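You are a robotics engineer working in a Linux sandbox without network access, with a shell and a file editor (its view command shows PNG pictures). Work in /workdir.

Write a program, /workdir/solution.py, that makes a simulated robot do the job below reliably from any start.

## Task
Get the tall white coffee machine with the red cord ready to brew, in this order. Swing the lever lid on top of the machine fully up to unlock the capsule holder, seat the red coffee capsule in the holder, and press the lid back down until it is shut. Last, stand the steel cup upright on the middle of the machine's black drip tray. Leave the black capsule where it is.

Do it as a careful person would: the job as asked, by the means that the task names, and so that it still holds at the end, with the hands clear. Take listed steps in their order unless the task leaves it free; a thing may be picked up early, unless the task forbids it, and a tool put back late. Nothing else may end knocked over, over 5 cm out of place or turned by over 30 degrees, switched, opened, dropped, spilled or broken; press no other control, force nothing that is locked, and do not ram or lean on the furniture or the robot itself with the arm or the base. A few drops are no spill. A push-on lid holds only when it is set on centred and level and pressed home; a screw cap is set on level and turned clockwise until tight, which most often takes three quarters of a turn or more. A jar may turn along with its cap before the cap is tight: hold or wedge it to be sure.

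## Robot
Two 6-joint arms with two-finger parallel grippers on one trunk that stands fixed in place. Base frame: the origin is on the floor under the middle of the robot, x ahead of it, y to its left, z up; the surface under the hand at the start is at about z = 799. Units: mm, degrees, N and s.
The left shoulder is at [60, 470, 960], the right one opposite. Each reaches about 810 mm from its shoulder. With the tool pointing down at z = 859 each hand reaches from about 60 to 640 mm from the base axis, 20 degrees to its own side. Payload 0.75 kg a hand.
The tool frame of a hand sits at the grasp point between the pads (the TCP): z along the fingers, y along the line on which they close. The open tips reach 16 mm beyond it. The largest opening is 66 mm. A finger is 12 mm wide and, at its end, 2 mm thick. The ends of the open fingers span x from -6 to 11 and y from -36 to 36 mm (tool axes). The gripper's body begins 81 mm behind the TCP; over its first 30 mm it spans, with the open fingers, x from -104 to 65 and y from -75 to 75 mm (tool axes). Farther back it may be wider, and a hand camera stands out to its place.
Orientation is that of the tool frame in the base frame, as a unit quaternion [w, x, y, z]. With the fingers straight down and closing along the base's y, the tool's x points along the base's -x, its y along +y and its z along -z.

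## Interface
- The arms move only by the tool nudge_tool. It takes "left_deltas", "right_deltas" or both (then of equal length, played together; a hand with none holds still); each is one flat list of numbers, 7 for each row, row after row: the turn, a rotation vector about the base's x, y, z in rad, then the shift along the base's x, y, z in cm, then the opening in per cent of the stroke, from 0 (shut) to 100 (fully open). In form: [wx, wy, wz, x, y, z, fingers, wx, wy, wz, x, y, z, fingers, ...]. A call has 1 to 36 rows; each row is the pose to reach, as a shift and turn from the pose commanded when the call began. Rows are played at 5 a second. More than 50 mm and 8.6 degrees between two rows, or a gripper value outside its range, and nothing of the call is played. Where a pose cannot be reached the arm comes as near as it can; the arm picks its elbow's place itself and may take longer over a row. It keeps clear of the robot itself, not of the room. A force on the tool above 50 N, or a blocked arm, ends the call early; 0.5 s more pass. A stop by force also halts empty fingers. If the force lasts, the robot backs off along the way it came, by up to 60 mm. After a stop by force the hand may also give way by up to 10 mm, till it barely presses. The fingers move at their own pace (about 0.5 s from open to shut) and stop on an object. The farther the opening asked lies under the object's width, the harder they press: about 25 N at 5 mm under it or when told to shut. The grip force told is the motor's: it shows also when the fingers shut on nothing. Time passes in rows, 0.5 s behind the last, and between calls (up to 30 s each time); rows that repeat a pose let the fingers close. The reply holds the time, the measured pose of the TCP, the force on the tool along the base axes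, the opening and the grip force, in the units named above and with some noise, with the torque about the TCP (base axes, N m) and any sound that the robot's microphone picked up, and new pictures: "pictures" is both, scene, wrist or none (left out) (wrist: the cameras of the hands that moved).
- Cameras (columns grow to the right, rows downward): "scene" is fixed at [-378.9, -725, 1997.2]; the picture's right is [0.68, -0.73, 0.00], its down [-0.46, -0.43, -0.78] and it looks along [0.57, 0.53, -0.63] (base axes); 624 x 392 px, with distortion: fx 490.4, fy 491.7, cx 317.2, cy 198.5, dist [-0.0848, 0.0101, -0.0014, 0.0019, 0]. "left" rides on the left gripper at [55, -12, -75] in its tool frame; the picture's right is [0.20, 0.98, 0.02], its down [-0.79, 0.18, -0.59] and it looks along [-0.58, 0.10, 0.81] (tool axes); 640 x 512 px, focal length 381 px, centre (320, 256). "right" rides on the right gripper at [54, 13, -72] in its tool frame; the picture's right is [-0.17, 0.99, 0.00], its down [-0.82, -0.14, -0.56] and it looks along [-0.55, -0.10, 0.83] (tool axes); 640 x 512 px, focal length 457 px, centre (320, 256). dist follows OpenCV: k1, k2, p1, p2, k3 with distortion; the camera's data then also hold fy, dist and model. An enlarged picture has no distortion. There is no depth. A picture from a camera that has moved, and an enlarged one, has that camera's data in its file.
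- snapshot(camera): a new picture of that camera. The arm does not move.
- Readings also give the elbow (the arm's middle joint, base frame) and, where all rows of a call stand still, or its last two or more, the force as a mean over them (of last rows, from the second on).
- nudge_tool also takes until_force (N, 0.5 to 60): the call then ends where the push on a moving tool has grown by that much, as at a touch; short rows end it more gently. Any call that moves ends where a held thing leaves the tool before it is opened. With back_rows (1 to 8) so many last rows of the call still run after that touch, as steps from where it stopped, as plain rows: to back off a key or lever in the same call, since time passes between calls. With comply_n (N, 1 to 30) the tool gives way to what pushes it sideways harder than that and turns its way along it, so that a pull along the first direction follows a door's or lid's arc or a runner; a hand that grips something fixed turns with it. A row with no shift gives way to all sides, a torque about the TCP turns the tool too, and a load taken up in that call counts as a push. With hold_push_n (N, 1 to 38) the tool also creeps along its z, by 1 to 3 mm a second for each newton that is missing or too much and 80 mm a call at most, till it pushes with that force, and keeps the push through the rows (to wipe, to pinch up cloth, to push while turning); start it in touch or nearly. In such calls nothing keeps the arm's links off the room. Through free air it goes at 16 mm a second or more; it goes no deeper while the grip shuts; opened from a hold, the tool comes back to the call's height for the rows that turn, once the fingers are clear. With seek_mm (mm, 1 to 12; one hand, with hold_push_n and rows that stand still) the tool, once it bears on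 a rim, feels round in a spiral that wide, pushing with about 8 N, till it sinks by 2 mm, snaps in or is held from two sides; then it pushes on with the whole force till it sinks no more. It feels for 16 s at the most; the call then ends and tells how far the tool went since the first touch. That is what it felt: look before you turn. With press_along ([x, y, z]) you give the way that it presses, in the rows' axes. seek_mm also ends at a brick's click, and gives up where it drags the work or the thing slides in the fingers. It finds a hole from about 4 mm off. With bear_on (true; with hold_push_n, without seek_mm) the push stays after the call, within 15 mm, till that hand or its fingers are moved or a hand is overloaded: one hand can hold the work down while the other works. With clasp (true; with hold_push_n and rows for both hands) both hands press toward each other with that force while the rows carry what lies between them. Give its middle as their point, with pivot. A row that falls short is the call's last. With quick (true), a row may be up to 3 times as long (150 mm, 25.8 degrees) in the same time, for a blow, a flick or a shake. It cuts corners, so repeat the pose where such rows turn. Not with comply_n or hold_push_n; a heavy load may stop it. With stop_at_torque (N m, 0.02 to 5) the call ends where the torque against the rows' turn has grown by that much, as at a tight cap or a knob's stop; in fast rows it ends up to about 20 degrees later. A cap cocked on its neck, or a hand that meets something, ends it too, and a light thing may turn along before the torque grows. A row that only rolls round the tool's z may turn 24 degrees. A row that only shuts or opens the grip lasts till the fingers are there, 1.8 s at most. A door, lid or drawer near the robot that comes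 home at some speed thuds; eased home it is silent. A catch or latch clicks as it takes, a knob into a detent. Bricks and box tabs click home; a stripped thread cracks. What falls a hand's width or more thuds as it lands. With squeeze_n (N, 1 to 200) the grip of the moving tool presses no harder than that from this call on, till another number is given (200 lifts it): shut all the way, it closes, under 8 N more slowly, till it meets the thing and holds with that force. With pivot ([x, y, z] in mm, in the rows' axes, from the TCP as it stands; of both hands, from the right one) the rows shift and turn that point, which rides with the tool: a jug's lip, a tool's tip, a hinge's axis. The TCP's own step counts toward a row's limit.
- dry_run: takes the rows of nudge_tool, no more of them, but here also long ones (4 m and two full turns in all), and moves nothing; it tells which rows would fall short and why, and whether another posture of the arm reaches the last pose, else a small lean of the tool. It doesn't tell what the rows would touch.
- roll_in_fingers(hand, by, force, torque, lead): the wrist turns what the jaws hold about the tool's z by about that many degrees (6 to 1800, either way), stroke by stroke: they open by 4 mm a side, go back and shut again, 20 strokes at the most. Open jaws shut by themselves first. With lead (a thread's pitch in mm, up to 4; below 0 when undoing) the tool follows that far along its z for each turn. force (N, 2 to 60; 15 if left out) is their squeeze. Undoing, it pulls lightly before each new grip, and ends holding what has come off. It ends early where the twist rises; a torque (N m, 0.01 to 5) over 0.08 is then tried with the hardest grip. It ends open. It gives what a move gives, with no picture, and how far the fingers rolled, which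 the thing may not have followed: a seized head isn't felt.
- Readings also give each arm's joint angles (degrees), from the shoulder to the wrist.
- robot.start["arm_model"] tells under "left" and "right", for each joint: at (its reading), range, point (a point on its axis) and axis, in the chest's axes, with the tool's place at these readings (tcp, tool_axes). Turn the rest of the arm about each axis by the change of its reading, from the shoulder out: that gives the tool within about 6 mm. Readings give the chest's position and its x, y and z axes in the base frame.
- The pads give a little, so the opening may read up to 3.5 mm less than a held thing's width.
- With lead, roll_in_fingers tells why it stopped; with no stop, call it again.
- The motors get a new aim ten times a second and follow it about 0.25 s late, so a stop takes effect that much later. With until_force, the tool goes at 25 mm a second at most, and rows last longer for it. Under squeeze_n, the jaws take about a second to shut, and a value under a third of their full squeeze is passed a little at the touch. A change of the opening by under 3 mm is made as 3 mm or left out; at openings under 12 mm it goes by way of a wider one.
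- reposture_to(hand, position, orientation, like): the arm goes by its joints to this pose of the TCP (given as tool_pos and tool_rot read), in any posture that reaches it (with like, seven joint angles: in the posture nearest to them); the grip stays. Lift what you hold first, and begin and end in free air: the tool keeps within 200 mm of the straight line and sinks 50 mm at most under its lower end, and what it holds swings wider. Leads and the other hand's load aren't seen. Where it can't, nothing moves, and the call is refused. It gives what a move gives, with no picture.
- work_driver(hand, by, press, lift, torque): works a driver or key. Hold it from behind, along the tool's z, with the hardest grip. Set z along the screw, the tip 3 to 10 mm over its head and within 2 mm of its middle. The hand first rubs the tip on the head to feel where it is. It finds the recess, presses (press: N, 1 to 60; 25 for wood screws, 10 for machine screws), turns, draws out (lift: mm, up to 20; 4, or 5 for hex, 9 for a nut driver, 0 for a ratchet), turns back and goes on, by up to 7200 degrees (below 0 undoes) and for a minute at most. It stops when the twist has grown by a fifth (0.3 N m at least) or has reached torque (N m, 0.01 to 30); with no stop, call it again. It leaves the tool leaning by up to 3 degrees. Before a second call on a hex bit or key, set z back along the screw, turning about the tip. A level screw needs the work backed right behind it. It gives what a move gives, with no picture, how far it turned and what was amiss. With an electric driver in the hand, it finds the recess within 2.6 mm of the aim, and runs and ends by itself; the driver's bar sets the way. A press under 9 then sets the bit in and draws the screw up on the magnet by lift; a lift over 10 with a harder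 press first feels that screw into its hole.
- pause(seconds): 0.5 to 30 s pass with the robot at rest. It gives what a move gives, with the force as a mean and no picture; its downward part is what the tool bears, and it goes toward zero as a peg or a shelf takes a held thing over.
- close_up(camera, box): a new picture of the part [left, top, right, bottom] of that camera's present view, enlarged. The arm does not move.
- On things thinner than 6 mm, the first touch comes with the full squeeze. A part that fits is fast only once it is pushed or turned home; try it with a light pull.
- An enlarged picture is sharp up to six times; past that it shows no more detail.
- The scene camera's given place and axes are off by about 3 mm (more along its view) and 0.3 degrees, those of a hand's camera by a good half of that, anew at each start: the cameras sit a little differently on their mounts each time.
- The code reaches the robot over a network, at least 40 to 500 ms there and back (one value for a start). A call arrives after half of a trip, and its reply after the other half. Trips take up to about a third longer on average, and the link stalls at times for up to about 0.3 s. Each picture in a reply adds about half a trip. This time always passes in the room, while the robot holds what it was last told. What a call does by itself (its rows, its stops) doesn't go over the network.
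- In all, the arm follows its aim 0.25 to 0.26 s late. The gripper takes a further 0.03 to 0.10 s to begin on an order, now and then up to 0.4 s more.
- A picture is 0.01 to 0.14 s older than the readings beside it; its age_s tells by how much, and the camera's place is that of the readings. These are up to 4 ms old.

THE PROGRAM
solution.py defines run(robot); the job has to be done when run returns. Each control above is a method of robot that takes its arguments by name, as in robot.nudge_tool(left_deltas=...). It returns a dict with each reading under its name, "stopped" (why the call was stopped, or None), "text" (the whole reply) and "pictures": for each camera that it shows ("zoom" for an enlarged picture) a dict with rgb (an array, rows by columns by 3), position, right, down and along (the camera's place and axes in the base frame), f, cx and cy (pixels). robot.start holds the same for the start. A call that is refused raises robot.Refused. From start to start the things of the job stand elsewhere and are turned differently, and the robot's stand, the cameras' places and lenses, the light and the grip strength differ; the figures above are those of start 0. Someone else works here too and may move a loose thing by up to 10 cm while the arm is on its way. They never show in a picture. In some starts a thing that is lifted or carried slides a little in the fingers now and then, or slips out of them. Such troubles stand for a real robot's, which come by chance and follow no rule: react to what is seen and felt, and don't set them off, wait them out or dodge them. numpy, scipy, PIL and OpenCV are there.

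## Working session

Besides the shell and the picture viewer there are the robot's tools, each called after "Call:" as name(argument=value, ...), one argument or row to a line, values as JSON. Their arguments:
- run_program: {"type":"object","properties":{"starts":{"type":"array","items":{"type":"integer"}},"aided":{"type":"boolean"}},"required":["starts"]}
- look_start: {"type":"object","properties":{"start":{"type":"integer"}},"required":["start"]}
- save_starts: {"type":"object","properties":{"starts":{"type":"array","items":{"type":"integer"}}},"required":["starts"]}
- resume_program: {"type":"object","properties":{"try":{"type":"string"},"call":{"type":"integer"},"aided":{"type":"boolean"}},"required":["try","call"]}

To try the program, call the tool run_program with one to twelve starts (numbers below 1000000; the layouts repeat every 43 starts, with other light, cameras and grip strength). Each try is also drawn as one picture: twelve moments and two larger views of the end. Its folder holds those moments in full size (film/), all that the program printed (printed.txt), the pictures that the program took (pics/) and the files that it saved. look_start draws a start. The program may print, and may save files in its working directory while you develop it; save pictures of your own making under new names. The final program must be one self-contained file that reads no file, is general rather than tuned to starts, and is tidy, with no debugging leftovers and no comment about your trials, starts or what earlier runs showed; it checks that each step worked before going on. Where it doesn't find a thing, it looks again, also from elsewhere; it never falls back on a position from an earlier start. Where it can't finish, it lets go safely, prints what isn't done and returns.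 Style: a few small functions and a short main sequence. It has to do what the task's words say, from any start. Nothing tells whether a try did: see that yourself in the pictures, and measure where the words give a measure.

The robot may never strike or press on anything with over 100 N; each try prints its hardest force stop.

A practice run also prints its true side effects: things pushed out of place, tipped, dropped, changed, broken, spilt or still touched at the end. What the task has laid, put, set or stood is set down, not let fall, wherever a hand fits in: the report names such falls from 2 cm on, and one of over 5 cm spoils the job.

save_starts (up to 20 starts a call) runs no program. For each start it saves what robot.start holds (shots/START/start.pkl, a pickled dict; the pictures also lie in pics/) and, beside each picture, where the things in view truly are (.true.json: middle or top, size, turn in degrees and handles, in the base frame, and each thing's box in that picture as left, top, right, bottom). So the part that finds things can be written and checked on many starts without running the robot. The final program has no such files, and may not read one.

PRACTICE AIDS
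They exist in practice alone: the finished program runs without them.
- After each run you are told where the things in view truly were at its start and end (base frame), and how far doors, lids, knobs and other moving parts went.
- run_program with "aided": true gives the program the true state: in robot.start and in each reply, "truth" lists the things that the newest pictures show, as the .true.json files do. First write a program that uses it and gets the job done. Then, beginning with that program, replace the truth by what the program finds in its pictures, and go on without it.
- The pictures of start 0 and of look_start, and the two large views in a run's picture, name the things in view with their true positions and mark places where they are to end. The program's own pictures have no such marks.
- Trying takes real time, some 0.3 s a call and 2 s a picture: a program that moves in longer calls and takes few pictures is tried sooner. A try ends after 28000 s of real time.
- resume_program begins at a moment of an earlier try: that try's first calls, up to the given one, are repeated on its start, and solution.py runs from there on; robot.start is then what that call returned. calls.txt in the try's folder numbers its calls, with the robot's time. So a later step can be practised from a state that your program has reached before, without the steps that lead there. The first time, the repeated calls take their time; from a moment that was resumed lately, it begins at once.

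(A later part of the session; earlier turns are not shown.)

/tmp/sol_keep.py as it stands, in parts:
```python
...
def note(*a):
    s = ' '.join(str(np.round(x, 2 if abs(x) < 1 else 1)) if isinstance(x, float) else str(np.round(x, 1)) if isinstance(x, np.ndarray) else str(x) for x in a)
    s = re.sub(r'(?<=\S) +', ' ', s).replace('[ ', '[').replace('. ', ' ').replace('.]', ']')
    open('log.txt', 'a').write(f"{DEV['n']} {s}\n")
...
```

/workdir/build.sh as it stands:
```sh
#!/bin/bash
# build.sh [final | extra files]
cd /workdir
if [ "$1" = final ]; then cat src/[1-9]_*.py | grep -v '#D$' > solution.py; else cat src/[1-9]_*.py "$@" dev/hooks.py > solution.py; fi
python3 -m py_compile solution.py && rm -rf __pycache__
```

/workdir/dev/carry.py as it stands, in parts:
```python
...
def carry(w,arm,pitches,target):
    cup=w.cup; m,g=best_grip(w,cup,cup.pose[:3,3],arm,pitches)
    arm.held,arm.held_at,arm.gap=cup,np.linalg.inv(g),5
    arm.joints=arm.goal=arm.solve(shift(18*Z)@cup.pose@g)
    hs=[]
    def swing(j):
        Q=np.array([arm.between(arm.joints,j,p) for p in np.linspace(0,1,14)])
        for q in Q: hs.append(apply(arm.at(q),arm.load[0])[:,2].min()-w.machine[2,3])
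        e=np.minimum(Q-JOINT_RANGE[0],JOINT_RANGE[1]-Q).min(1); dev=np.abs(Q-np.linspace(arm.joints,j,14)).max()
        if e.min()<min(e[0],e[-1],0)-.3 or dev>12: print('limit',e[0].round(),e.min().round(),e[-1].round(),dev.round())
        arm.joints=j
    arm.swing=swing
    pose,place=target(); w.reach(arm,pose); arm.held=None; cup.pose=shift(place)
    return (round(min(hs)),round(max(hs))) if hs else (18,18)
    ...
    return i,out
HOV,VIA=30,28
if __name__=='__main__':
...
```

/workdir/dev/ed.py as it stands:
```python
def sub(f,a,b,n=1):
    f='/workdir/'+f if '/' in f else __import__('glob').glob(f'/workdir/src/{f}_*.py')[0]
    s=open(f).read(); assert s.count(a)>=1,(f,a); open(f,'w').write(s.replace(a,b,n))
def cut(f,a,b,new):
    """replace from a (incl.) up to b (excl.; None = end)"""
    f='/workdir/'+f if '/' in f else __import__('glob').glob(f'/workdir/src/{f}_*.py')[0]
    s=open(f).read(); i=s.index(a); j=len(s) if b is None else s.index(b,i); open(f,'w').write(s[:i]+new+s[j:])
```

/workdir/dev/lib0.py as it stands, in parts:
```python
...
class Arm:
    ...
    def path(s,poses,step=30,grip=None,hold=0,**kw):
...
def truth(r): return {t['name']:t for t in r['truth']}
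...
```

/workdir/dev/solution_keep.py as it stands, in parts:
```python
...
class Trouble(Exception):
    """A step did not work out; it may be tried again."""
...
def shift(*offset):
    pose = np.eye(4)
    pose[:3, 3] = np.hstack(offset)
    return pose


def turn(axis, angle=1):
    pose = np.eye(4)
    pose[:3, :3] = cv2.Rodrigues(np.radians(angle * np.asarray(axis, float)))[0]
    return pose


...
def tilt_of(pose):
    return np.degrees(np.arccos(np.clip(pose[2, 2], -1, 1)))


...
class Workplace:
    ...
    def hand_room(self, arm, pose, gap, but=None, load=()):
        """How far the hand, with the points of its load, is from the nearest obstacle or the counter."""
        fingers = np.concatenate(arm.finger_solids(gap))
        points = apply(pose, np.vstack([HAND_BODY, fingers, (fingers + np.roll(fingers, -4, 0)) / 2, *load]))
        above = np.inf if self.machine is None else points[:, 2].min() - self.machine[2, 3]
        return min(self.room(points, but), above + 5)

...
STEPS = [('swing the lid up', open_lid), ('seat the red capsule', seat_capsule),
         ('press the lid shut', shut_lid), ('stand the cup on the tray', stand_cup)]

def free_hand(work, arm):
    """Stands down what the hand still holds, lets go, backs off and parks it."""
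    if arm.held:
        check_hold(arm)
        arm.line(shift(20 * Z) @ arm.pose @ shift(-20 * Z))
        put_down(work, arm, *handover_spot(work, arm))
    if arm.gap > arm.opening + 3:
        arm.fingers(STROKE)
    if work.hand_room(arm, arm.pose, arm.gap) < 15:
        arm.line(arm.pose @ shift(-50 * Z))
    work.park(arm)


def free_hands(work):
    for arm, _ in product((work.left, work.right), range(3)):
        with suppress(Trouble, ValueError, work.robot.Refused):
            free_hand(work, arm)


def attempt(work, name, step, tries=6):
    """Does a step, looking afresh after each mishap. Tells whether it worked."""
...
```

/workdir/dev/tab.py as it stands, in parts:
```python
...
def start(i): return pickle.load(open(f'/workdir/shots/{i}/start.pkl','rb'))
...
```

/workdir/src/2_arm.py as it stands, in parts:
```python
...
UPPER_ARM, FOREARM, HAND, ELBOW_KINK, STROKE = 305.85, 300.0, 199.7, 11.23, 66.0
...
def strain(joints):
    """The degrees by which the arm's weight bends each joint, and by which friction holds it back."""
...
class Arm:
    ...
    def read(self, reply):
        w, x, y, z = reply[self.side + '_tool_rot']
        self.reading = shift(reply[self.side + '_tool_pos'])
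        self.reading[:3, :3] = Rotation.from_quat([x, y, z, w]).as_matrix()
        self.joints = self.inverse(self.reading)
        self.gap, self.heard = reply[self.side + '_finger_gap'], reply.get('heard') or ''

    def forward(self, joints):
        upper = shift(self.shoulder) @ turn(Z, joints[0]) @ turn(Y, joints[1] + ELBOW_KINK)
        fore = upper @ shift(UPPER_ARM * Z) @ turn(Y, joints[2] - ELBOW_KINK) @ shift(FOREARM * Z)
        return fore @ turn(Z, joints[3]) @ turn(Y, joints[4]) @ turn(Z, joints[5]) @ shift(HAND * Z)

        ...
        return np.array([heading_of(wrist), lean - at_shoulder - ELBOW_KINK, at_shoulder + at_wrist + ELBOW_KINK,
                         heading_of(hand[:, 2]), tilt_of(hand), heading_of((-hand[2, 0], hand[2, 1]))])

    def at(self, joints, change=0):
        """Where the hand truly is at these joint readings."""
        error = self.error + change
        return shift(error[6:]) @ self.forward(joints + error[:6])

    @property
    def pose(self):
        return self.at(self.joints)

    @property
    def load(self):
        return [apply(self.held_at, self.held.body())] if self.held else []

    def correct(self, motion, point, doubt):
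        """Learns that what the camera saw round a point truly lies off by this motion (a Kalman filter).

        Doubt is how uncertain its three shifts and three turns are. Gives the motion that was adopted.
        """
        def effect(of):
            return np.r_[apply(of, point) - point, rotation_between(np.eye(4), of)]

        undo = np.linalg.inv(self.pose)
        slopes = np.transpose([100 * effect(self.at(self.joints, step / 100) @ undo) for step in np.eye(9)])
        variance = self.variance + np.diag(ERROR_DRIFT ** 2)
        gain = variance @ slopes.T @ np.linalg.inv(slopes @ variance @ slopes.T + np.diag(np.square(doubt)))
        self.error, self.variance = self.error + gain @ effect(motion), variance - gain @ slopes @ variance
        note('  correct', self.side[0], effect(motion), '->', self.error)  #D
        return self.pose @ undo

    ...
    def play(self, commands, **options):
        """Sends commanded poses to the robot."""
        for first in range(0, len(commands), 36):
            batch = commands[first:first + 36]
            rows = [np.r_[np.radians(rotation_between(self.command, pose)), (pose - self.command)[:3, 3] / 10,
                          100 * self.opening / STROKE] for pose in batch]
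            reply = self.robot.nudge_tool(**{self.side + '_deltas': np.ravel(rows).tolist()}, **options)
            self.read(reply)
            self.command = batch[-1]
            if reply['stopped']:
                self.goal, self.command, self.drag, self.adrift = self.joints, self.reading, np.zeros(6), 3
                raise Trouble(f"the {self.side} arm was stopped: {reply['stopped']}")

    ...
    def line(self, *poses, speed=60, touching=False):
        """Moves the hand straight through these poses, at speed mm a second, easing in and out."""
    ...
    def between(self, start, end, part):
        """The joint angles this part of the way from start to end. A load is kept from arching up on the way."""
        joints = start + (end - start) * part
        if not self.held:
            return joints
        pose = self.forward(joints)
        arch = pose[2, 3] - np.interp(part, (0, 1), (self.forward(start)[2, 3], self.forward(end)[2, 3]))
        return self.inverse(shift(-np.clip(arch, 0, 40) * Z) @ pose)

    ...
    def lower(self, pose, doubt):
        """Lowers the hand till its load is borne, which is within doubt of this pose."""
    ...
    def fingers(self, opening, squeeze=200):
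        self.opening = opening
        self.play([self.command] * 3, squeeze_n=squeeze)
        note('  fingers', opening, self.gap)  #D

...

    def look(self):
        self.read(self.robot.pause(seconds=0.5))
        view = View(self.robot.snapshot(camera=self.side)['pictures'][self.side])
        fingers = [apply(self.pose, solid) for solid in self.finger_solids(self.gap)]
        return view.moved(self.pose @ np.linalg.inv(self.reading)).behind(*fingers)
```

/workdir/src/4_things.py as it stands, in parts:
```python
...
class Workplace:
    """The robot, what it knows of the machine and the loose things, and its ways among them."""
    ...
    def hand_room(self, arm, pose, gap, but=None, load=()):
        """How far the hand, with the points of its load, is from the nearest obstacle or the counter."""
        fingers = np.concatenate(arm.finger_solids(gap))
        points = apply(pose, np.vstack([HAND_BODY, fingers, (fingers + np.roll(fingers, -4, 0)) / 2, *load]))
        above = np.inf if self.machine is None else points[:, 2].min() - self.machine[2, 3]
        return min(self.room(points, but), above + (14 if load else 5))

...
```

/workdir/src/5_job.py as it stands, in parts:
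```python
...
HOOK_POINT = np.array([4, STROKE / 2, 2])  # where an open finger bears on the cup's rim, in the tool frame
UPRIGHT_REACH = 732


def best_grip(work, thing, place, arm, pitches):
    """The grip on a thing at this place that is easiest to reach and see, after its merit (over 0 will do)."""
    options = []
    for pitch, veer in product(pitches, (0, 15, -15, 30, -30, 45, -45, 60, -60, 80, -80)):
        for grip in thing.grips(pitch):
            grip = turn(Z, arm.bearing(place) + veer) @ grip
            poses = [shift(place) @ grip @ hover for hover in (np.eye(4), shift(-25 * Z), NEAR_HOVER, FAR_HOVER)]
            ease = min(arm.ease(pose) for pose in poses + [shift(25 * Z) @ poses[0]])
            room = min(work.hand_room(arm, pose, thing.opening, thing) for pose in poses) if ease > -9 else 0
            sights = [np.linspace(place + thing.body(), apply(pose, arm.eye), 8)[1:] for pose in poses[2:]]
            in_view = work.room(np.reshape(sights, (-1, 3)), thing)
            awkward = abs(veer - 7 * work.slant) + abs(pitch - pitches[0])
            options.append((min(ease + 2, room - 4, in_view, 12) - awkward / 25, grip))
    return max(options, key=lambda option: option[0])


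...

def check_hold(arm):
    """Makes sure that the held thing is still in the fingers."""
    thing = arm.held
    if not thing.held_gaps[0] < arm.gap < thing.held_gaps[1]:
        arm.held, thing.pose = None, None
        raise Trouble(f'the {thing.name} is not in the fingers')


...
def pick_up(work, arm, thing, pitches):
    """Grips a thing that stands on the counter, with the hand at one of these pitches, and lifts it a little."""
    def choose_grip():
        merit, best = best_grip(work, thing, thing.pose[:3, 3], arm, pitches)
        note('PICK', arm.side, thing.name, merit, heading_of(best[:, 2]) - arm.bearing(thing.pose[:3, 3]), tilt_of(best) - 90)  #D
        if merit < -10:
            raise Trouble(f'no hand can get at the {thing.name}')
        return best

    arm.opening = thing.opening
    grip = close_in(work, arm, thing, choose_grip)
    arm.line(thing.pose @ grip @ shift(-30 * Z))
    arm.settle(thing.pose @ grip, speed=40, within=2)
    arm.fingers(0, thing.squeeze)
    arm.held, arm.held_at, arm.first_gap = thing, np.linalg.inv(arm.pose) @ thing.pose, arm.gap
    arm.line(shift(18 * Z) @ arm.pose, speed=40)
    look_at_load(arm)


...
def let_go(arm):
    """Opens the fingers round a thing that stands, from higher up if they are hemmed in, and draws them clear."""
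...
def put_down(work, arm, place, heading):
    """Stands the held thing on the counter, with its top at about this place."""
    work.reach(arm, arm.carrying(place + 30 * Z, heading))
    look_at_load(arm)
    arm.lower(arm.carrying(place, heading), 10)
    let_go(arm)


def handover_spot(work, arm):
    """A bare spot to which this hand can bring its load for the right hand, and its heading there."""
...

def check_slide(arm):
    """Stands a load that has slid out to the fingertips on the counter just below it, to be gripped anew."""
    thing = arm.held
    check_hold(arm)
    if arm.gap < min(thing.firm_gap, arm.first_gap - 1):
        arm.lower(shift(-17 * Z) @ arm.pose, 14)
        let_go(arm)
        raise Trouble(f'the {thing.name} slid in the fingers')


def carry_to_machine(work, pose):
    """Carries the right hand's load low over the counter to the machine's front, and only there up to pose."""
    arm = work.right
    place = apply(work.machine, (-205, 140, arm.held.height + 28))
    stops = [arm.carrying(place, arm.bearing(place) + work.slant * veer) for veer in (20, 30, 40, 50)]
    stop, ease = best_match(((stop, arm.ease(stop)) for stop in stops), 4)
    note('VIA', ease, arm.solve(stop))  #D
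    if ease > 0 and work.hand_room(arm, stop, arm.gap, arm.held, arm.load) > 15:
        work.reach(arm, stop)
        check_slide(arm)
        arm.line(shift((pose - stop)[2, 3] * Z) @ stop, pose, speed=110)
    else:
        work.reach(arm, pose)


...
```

View /workdir/dev/x.png

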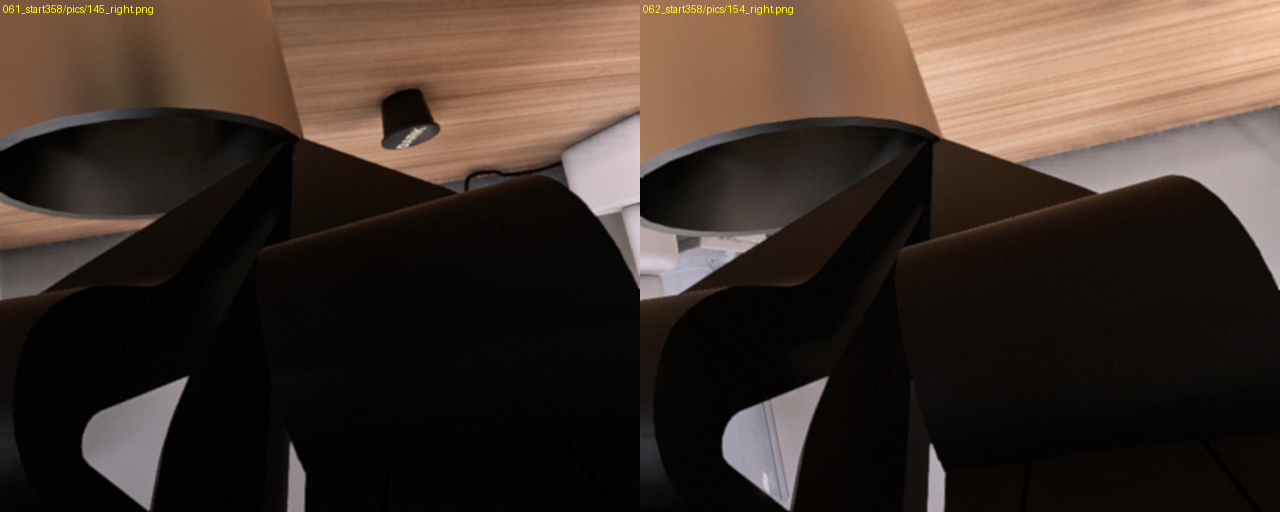

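```bash
cd /workdir && python3 - <<'E'
import sys; sys.path.insert(0,'dev')
from ed import *
# arm
sub('2',"""                self.goal, self.command, self.drag, self.adrift = self.joints, self.reading, np.zeros(6), 3
""","""                self.goal, self.drag, self.adrift = self.joints, np.zeros(6), 3
                self.command = self.forward(self.joints - 0.7 * strain(self.joints)[0])
""")
sub('2','''    def look(self):
        self.read(self.robot.pause(seconds=0.5))
''','''    def rest(self):
        self.read(self.robot.pause(seconds=0.5))

    def look(self):
        self.rest()
''')
sub('2','''        """The joint angles this part of the way from start to end. A load is kept from arching up on the way."""''','''        """The joint angles this part of the way from start to end. A load neither arches up nor dips."""''')
sub('2',"np.clip(arch, 0, 40)","np.clip(arch, -40, 40)")
sub('2','''    def correct(self, motion''','''    @property
    def holding(self):
        return self.held.held_gaps[0] < self.gap < self.held.held_gaps[1]

    def correct(self, motion''')
sub('4',"above + (14 if load else 5))","above + 5)")
# job
sub('5',"UPRIGHT_REACH = 732\n","UPRIGHT_REACH, CARRY_HEIGHT = 732, 32\n")
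sub('5',"poses + [shift(25 * Z) @ poses[0]]","poses + [shift(CARRY_HEIGHT * Z) @ poses[0]]")
sub('5','''    thing = arm.held
    if not thing.held_gaps[0] < arm.gap < thing.held_gaps[1]:
        arm.held, thing.pose = None, None
        raise Trouble(f'the {thing.name} is not in the fingers')
''','''    if not arm.holding:
        raise Trouble(f'the {arm.held.name} is not in the fingers')
''')
sub('5',"    arm.line(shift(18 * Z) @ arm.pose, speed=40)\n    look_at_load","    arm.line(shift(CARRY_HEIGHT * Z) @ arm.pose, speed=40)\n    look_at_load")
sub('5',"place + 30 * Z, heading","place + CARRY_HEIGHT * Z, heading")
sub('5',"arm.held.height + 28","arm.held.height + CARRY_HEIGHT")
cut('5','def check_slide(arm):','def carry_to_machine','')
sub('5',"        check_slide(arm)\n","""        if arm.gap < min(arm.held.firm_gap, arm.first_gap - 1):
            raise Trouble(f'the {arm.held.name} has slid out to the fingertips')
""")
sub('6','''def free_hand(work, arm):''','''def unload(work, arm):
    """Rids the hand of a load that may have slid in the fingers or out of them; on the spot if it is low."""
    arm.rest()
    thing, load, clear = arm.held, arm.pose @ arm.held_at, shift(20 * Z) @ arm.pose @ shift(-20 * Z)
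    above = max(load[2, 3] - thing.height - work.machine[2, 3], 0) + 6
    note('UNLOAD', arm.gap, above, tilt_of(load))  #D
    if not arm.holding:
        arm.held = thing.pose = None
        arm.fingers(min(arm.gap + 20, STROKE))
        arm.line(clear)
    elif above > 55 or tilt_of(load) > 15:
        arm.line(clear)
        put_down(work, arm, *handover_spot(work, arm))
    else:
        with suppress(Trouble):
            arm.lower(shift(-above / 2 * Z) @ arm.pose, above / 2)
        let_go(arm)


def free_hand(work, arm):''')
sub('6','''        check_hold(arm)
        arm.line(shift(20 * Z) @ arm.pose @ shift(-20 * Z))
        put_down(work, arm, *handover_spot(work, arm))
    if arm.gap''','''        unload(work, arm)
    if arm.gap''')
E
cat dev/ed.py; grep -n -B3 -A16 "^def carry_to_machine" src/5_job.py; sed -i 's/HOV,VIA=30,28/HOV,VIA=32,32/; s/shift(18\*Z)/shift(32*Z)/' dev/carry.py; python3 dev/carry.py; grep "  machine" runs/060_start358/log.txt | head -8; grep "correct l" runs/060_start358/log.txt | tail -1; cat dev/cuponly.py
```

```text
def sub(f,a,b,n=1):
    f='/workdir/'+f if '/' in f else __import__('glob').glob(f'/workdir/src/{f}_*.py')[0]
    s=open(f).read(); assert s.count(a)>=1,(f,a); open(f,'w').write(s.replace(a,b,n))
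def cut(f,a,b,new):
    """replace from a (incl.) up to b (excl.; None = end)"""
    f='/workdir/'+f if '/' in f else __import__('glob').glob(f'/workdir/src/{f}_*.py')[0]
    s=open(f).read(); i=s.index(a); j=len(s) if b is None else s.index(b,i); open(f,'w').write(s[:i]+new+s[j:])
423-    pick_up(work, work.right, thing, thing.pitches[-1:])
424-
425-
426:def carry_to_machine(work, pose):
427-    """Carries the right hand's load low over the counter to the machine's front, and only there up to pose."""
428-    arm = work.right
429-    place = apply(work.machine, (-205, 140, arm.held.height + CARRY_HEIGHT))
430-    stops = [arm.carrying(place, arm.bearing(place) + work.slant * veer) for veer in (20, 30, 40, 50)]
431-    stop, ease = best_match(((stop, arm.ease(stop)) for stop in stops), 4)
432-    note('VIA', ease, arm.solve(stop))  #D
433-    if ease > 0 and work.hand_room(arm, stop, arm.gap, arm.held, arm.load) > 15:
434-        work.reach(arm, stop)
435-        if arm.gap < min(arm.held.firm_gap, arm.first_gap - 1):
436-            raise Trouble(f'the {arm.held.name} has slid out to the fingertips')
437-        arm.line(shift((pose - stop)[2, 3] * Z) @ stop, pose, speed=110)
438-    else:
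439-        work.reach(arm, pose)
440-
441-
442-# ---------------------------------------------------------------- the capsule and the cup
limit 13.0 4.0 4.0 17.0
limit 11.0 4.0 4.0 21.0
0:32-32/32-32 1:31-31/31-32 2:32-32/31-32 3:32-32/32-32 4:32-32/32-32 5:31-31/31-32 6:32-32/31-32 7:32-32/31-32 8:33-33/32-33 9:32-32/31-32 10:27-32 11:32-32/31-32 12:33-33/31-33 13:28-40 14:33-33/32-33 15:31-31/31-32 16:32-32/31-32 17:31-31/31-32 18:32-32/31-32 19:31-31/31-32 20:31-32 21:29-32 22:32-32 23:32-32/31-32 24:32-32/31-32 25:32-32 26:32-32/31-32 27:32-32/31-32 28:32-32/32-32 29:32-32/32-32 30:32-32/31-32 31:29-32 32:32-32/31-32 33:32-32/32-32 34:32-32/31-32 35:32-32/31-32 36:32-32/31-32 37:32-33 38:32-32/31-32 39:28-32 40:32-32/31-32 41: 42:32-32
74 min 27 max>45 0 mean max 32.13513513513514
4   machine [618.1 -275.7 800.1] 11.4
20   machine [616.4 -274.4 800.5] 11.2
71   machine [621.1 -272.5 798.5] 11.1
79   machine [621.6 -272.4 798.3] 11.1
87   correct l [0 0 -10.1 1.2 0.6 0 ] -> [0 -0.2 -0.1 4.3 -1.6 1.4 0 -0 -4.1]
attempt.__defaults__=(2,)
STEPS[:3]=[]
_run0=run
def run(robot):
    for c in ('left','right','scene'):
        if c not in robot.start['pictures']: robot.start['pictures'][c]=robot.snapshot(camera=c)['pictures'][c]
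    _run0(robot)
```

```bash
cd /workdir && python3 - <<'E'
import pickle
a,k=pickle.load(open('runs/060_start358/truth.pkl','rb'))
print([(n,x[0],x[-1]) for n,t,x in k if t=='hold'])
E
cat > dev/recover.py <<'E'

def run(robot):
    for c in ('left','right','scene'):
        if c not in robot.start['pictures']: robot.start['pictures'][c]=robot.snapshot(camera=c)['pictures'][c]
    work = Workplace(robot); arm = work.right
    work.machine = shift(621.6,-272.4,798.3) @ turn(Z, 11.1); work.surveyed = True
    arm.error = np.array([0.7,0.4,0,-2.3,-1.6,0.3,7.3,9.4,2.3]); arm.variance = arm.variance / 25
    arm.opening, arm.adrift, arm.command = 0, 3, arm.forward(arm.joints - 0.7 * strain(arm.joints)[0])
    arm.held = work.cup; arm.held_at = np.linalg.inv(arm.pose); arm.held_at[:3, 3] = 5.8, -26.7, -12
    work.cup.pose = shift(370, -14, 880); work.cup.radius = 35
    free_hands(work)
    print(attempt(work, *STEPS[3])); free_hands(work)
E
./build.sh dev/recover.py
```

```text
[(44, 'red capsule', 19.5), (48, 'red capsule', 19.5), (93, 'steel cup', np.float64(33.07757428411866)), (96, 'steel cup', np.float64(33.07757428411866)), (119, 'steel cup', np.float64(33.07757428411866))]
```

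Call:
resume_program(
  try="060_start358",
  call=115,
  aided=true,
)

```text
start 358: the program ran to its end; ended at 321 s after 70 calls; force stops 0; side effects: none; picture: runs/063_start358/film.png
truly, at the start (base frame, mm): capsule lid middle [564.0, -292.0, 1147.0], turned to -0.0 degrees (shut 0.0, open 100.0); coffee capsule middle [322.0, 160.0, 816.0], turned 130.0 degrees; capsule holder top [559.0, -293.0, 1107.0], turned -79.0 degrees; steel cup middle [291.0, 420.0, 845.0], turned 150.0 degrees; coffee machine drip tray top [533.0, -298.0, 869.0], turned -79.0 degrees; humidifier tank middle [625.0, 550.0, 957.0], turned -87.0 degrees; humidifier mist dial middle [544.0, 491.0, 844.0], turned to 0.0 degrees (shut 0.0, open 120.0); capsule coffee machine middle [608.0, -284.0, 965.0], turned -79.0 degrees; television power key middle [648.0, -679.0, 1067.0], slid to -0.0 (shut 0.0, open 2.0); humidifier middle [626.0, 520.0, 927.0], turned -87.0 degrees
truly, at the end (base frame, mm): capsule lid middle [564.0, -291.0, 1147.0], turned to -0.0 degrees (shut 0.0, open 100.0); capsule holder top [559.0, -293.0, 1107.0], turned -79.0 degrees; steel cup middle [521.0, -293.0, 912.0], turned 124.0 degrees; coffee machine drip tray top [533.0, -298.0, 869.0], turned -79.0 degrees; long spoon middle [242.0, 791.0, 805.0], turned -177.0 degrees; humidifier mist dial middle [544.0, 491.0, 844.0], turned to 0.0 degrees (shut 0.0, open 120.0); toaster browning dial middle [369.0, 797.0, 840.0], turned to 100.0 degrees (shut 0.0, open 250.0); humidifier tank middle [625.0, 550.0, 957.0], turned -87.0 degrees; capsule coffee machine middle [608.0, -283.0, 965.0], turned -79.0 degrees
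truly, parts that move: capsule lid turns from 0 (shut) to 100 (open) degrees: -0 at the start, -0 to -0 on the way, -0 at the end; humidifier mist dial turns from 0 (shut) to 120 (open) degrees: 0 at the start, 0 to 0 on the way, 0 at the end; television power key slides from 0 (shut) to 2 (open) mm: -0 at the start, -0 to -0 on the way, -0 at the end; toaster browning dial turns from 0 (shut) to 250 (open) degrees: 100 at the start, 100 to 100 on the way, 100 at the end; espresso key slides from 0 (shut) to 2 (open) mm: -0 at the start, -0 to -0 on the way, -0 at the end; long coffee key slides from 0 (shut) to 2 (open) mm: -0 at the start, -0 to -0 on the way, -0 at the end
True
```

```bash
cd /workdir && head -40 runs/063_start358/log.txt | cut -c1-170
```

```text
3  travel left [(0, 0)] -2.3
3  travel left [(0, 0)] -2.3
3  travel left [(0, 0)] -2.3
4 UNLOAD 1.6 34.9 0.1
5   mv r 1 [371 16.2 902.9] e [-0.4 -0.3 -0.4] q [66 28 94 -55 36 83] F [-1 -2 0] 1.6
6   mv r 1 [372.4 16.9 902.2] e [1 0.3 1.4] q [66 28 94 -56 35 85] F [-1 2 6] 1.6
7   mv r 1 [372.2 17.5 902 ] e [0.9 1 3.7] q [66 28 94 -56 35 85] F [0 2 7] 1.6
8   mv r 1 [372.4 18.1 902.3] e [0.2 0.5 0.3] q [66 28 94 -56 35 85] F [2 8 1] 1.8
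8 PUT 16.5 [-0.4 1.4 3.7]
8 release c=[377 -14 845] t=0 a=8
9   fingers 50 50.2
10   mv r 12 [335.7 -0.2 956.5] e [-0.9 -0.3 1.2] q [70 18 99 -52 40 82] F [7 16 -4] 50.2
10 released c=[377 -13 845] t=0 a=10
10  travel right [(0, 0)] -2.0
11   mv r 20 [204.3 -465.2 994.5] e [1.2 1.1 -1.1] q [2 -61 147 -1 75 2] F [8 4 5] 50.2
11  travel right [(0, 0)] -3.3
12   mv r 1 [203.3 -465.3 995.1] e [0.3 1.1 -0.4] q [1 -62 147 0 75 1] F [8 3 4] 50.2
12  travel right [(0, 0)] -3.7
12 PICK right steel cup 11.1 -30.0 45.0
12  travel right [(0, 0)] -3.7
13   mv r 20 [268 -28 972.6] e [0.4 1.6 -0.6] q [78 10 106 -49 48 84] F [-3 -14 -1] 50.2
15 inspect steel cup [372.8 -11.4 906.4] (array([404.8, -1.1, 877 ]), np.float64(0.9)) c=[377 -13 845] t=0 a=15
15   correct r [0 0 1.3 0.9 -0.2 0 ] -> [0.7 0.4 -0 -2.3 -1.7 0.3 7.3 9.4 2.3]
15 PICK right steel cup 11.1 -30.0 45.0
15  travel right [(0, 0)] -49.1
16   mv r 2 [299.5 -14.8 943.3] e [0.6 0.3 -0.8] q [75 16 103 -52 45 87] F [-5 -13 1] 50.2
18 inspect steel cup [404.8 -0.7 877.3] (array([402.2, -2 , 879.5]), np.float64(0.7)) c=[377 -13 845] t=0 a=18
18   correct r [0 -0 -1.2 0.6 -0.4 0 ] -> [0.7 0.4 -0 -2.3 -1.7 0.4 7.3 9.4 2.3]
19   mv r 8 [363.9 14.4 907.7] e [0 1 0.8] q [67 27 93 -51 39 82] F [-8 -15 1] 50.2
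21 inspect steel cup [402.2 -1.7 879.7] (array([396.6, -4.2, 883.1]), np.float64(0.8)) c=[377 -13 845] t=0 a=21
21   correct r [0 -0 -4.8 0.3 -0.7 0 ] -> [0.7 0.4 -0 -2.4 -1.7 0.4 7.3 9.4 2.1]
22   mv r 2 [375.3 19.3 900.5] e [0.1 0.9 0.1] q [66 29 91 -51 39 81] F [-8 -15 2] 50.2
23   mv r 7 [395.4 29.1 879.1] e [0.9 2.2 -0 ] q [65 34 87 -52 36 81] F [-8 -14 3] 50.2
24   mv r 1 [396.6 27.3 879.3] e [2 0.3 0.2] q [64 34 87 -52 37 81] F [0 0 -7] 50.2
25   mv r 1 [396.5 27.1 879.3] e [1.9 0.1 0.1] q [65 34 87 -52 37 81] F [7 13 -5] 50.2
26   fingers 0 8.5
27   mv r 8 [397.6 29.8 913.4] e [1.9 1.8 0.9] q [65 31 84 -47 40 74] F [-1 -2 -10] 8.1
29 hold 8.1 [6.4 -29.8 -10.2] False c=[390 -4 878] t=2 a=29
29 VIA 11.5 [53.1 8.1 122.5 -67.1 25.5 91.4]
29  travel right [(0, 0)] -4.1
```

```bash
cd /workdir && sed -i 's/radius = 35/radius = 33.08/' dev/recover.py && ./build.sh dev/recover.py
```

```text
(no output)
```

Call:
resume_program(
  try="060_start358",
  call=121,
  aided=true,
)

```text
start 358: the program ran to its end; ended at 370 s after 177 calls; force stops 0; side effects: steel cup tipped; picture: runs/064_start358/film.png
truly, at the start (base frame, mm): capsule lid middle [564.0, -292.0, 1147.0], turned to -0.0 degrees (shut 0.0, open 100.0); coffee capsule middle [322.0, 160.0, 816.0], turned 130.0 degrees; capsule holder top [559.0, -293.0, 1107.0], turned -79.0 degrees; steel cup middle [291.0, 420.0, 845.0], turned 150.0 degrees; coffee machine drip tray top [533.0, -298.0, 869.0], turned -79.0 degrees; humidifier tank middle [625.0, 550.0, 957.0], turned -87.0 degrees; humidifier mist dial middle [544.0, 491.0, 844.0], turned to 0.0 degrees (shut 0.0, open 120.0); capsule coffee machine middle [608.0, -284.0, 965.0], turned -79.0 degrees; television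 power key middle [648.0, -679.0, 1067.0], slid to -0.0 (shut 0.0, open 2.0); humidifier middle [626.0, 520.0, 927.0], turned -87.0 degrees
truly, at the end (base frame, mm): capsule lid middle [564.0, -291.0, 1147.0], turned to -0.0 degrees (shut 0.0, open 100.0); capsule holder top [559.0, -293.0, 1107.0], turned -79.0 degrees; steel cup middle [472.0, -155.0, 832.0], turned 179.0 degrees; coffee machine drip tray top [533.0, -298.0, 869.0], turned -79.0 degrees; humidifier mist dial middle [544.0, 491.0, 844.0], turned to 0.0 degrees (shut 0.0, open 120.0); humidifier tank middle [625.0, 550.0, 957.0], turned -87.0 degrees; capsule coffee machine middle [608.0, -283.0, 965.0], turned -79.0 degrees
truly, parts that move: capsule lid turns from 0 (shut) to 100 (open) degrees: -0 at the start, -0 to -0 on the way, -0 at the end; humidifier mist dial turns from 0 (shut) to 120 (open) degrees: 0 at the start, 0 to 0 on the way, 0 at the end; television power key slides from 0 (shut) to 2 (open) mm: -0 at the start, -0 to -0 on the way, -0 at the end; toaster browning dial turns from 0 (shut) to 250 (open) degrees: 100 at the start, 100 to 100 on the way, 100 at the end; espresso key slides from 0 (shut) to 2 (open) mm: -0 at the start, -0 to -0 on the way, -0 at the end; long coffee key slides from 0 (shut) to 2 (open) mm: -0 at the start, -0 to -0 on the way, -0 at the end
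Trying to stand the cup on the tray: the steel cup does not stand where it was expected
Trying to stand the cup on the tray: the steel cup does not stand where it was expected
Trying to stand the cup on the tray: the steel cup does not stand where it was expected
Trying to stand the cup on the tray: no hand can get at the steel cup
Trying to stand the cup on the tray: no hand can get at the steel cup
Trying to stand the cup on the tray: no hand can get at the steel cup
False
```

```bash
cd /workdir && sed -n 4,14p runs/064_start358/log.txt | cut -c1-150; ./build.sh
```

```text
4 UNLOAD 1.6 32.8 0.0
5   mv r 1 [459.7 -49.8 901.6] e [-0.2 -0.3 -0 ] q [56 29 93 -57 37 87] F [-4 -6 16] 1.6
6   mv r 1 [460.5 -49.1 900.6] e [0.5 0.4 1.4] q [56 29 93 -58 37 88] F [-6 -6 24] 2.0
7   mv r 1 [455.7 -53.5 868.7] e [-4.3 -3.9 -27.7] q [56 32 93 -57 36 88] F [1 2 2] 0.0
8   !! nudge_tool {'stopped': 'stopped in row 1 (right hand): the held thing left the tool; the commanded pose is now the measured one', 'stopped in r
8 release c=[472 -155 832] t=86 a=8
9   fingers 50 49.5
10   mv r 12 [417.6 -63.1 916 ] e [0.7 -0 1 ] q [59 22 99 -52 41 85] F [10 14 -5] 49.5
10 released c=[472 -155 832] t=86 a=10
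10  travel right [(0, 0)] -2.8
11   mv r 18 [201.9 -464.6 995.8] e [-1.1 1.6 0.2] q [2 -62 147 -1 75 2] F [9 0 6] 49.5
```

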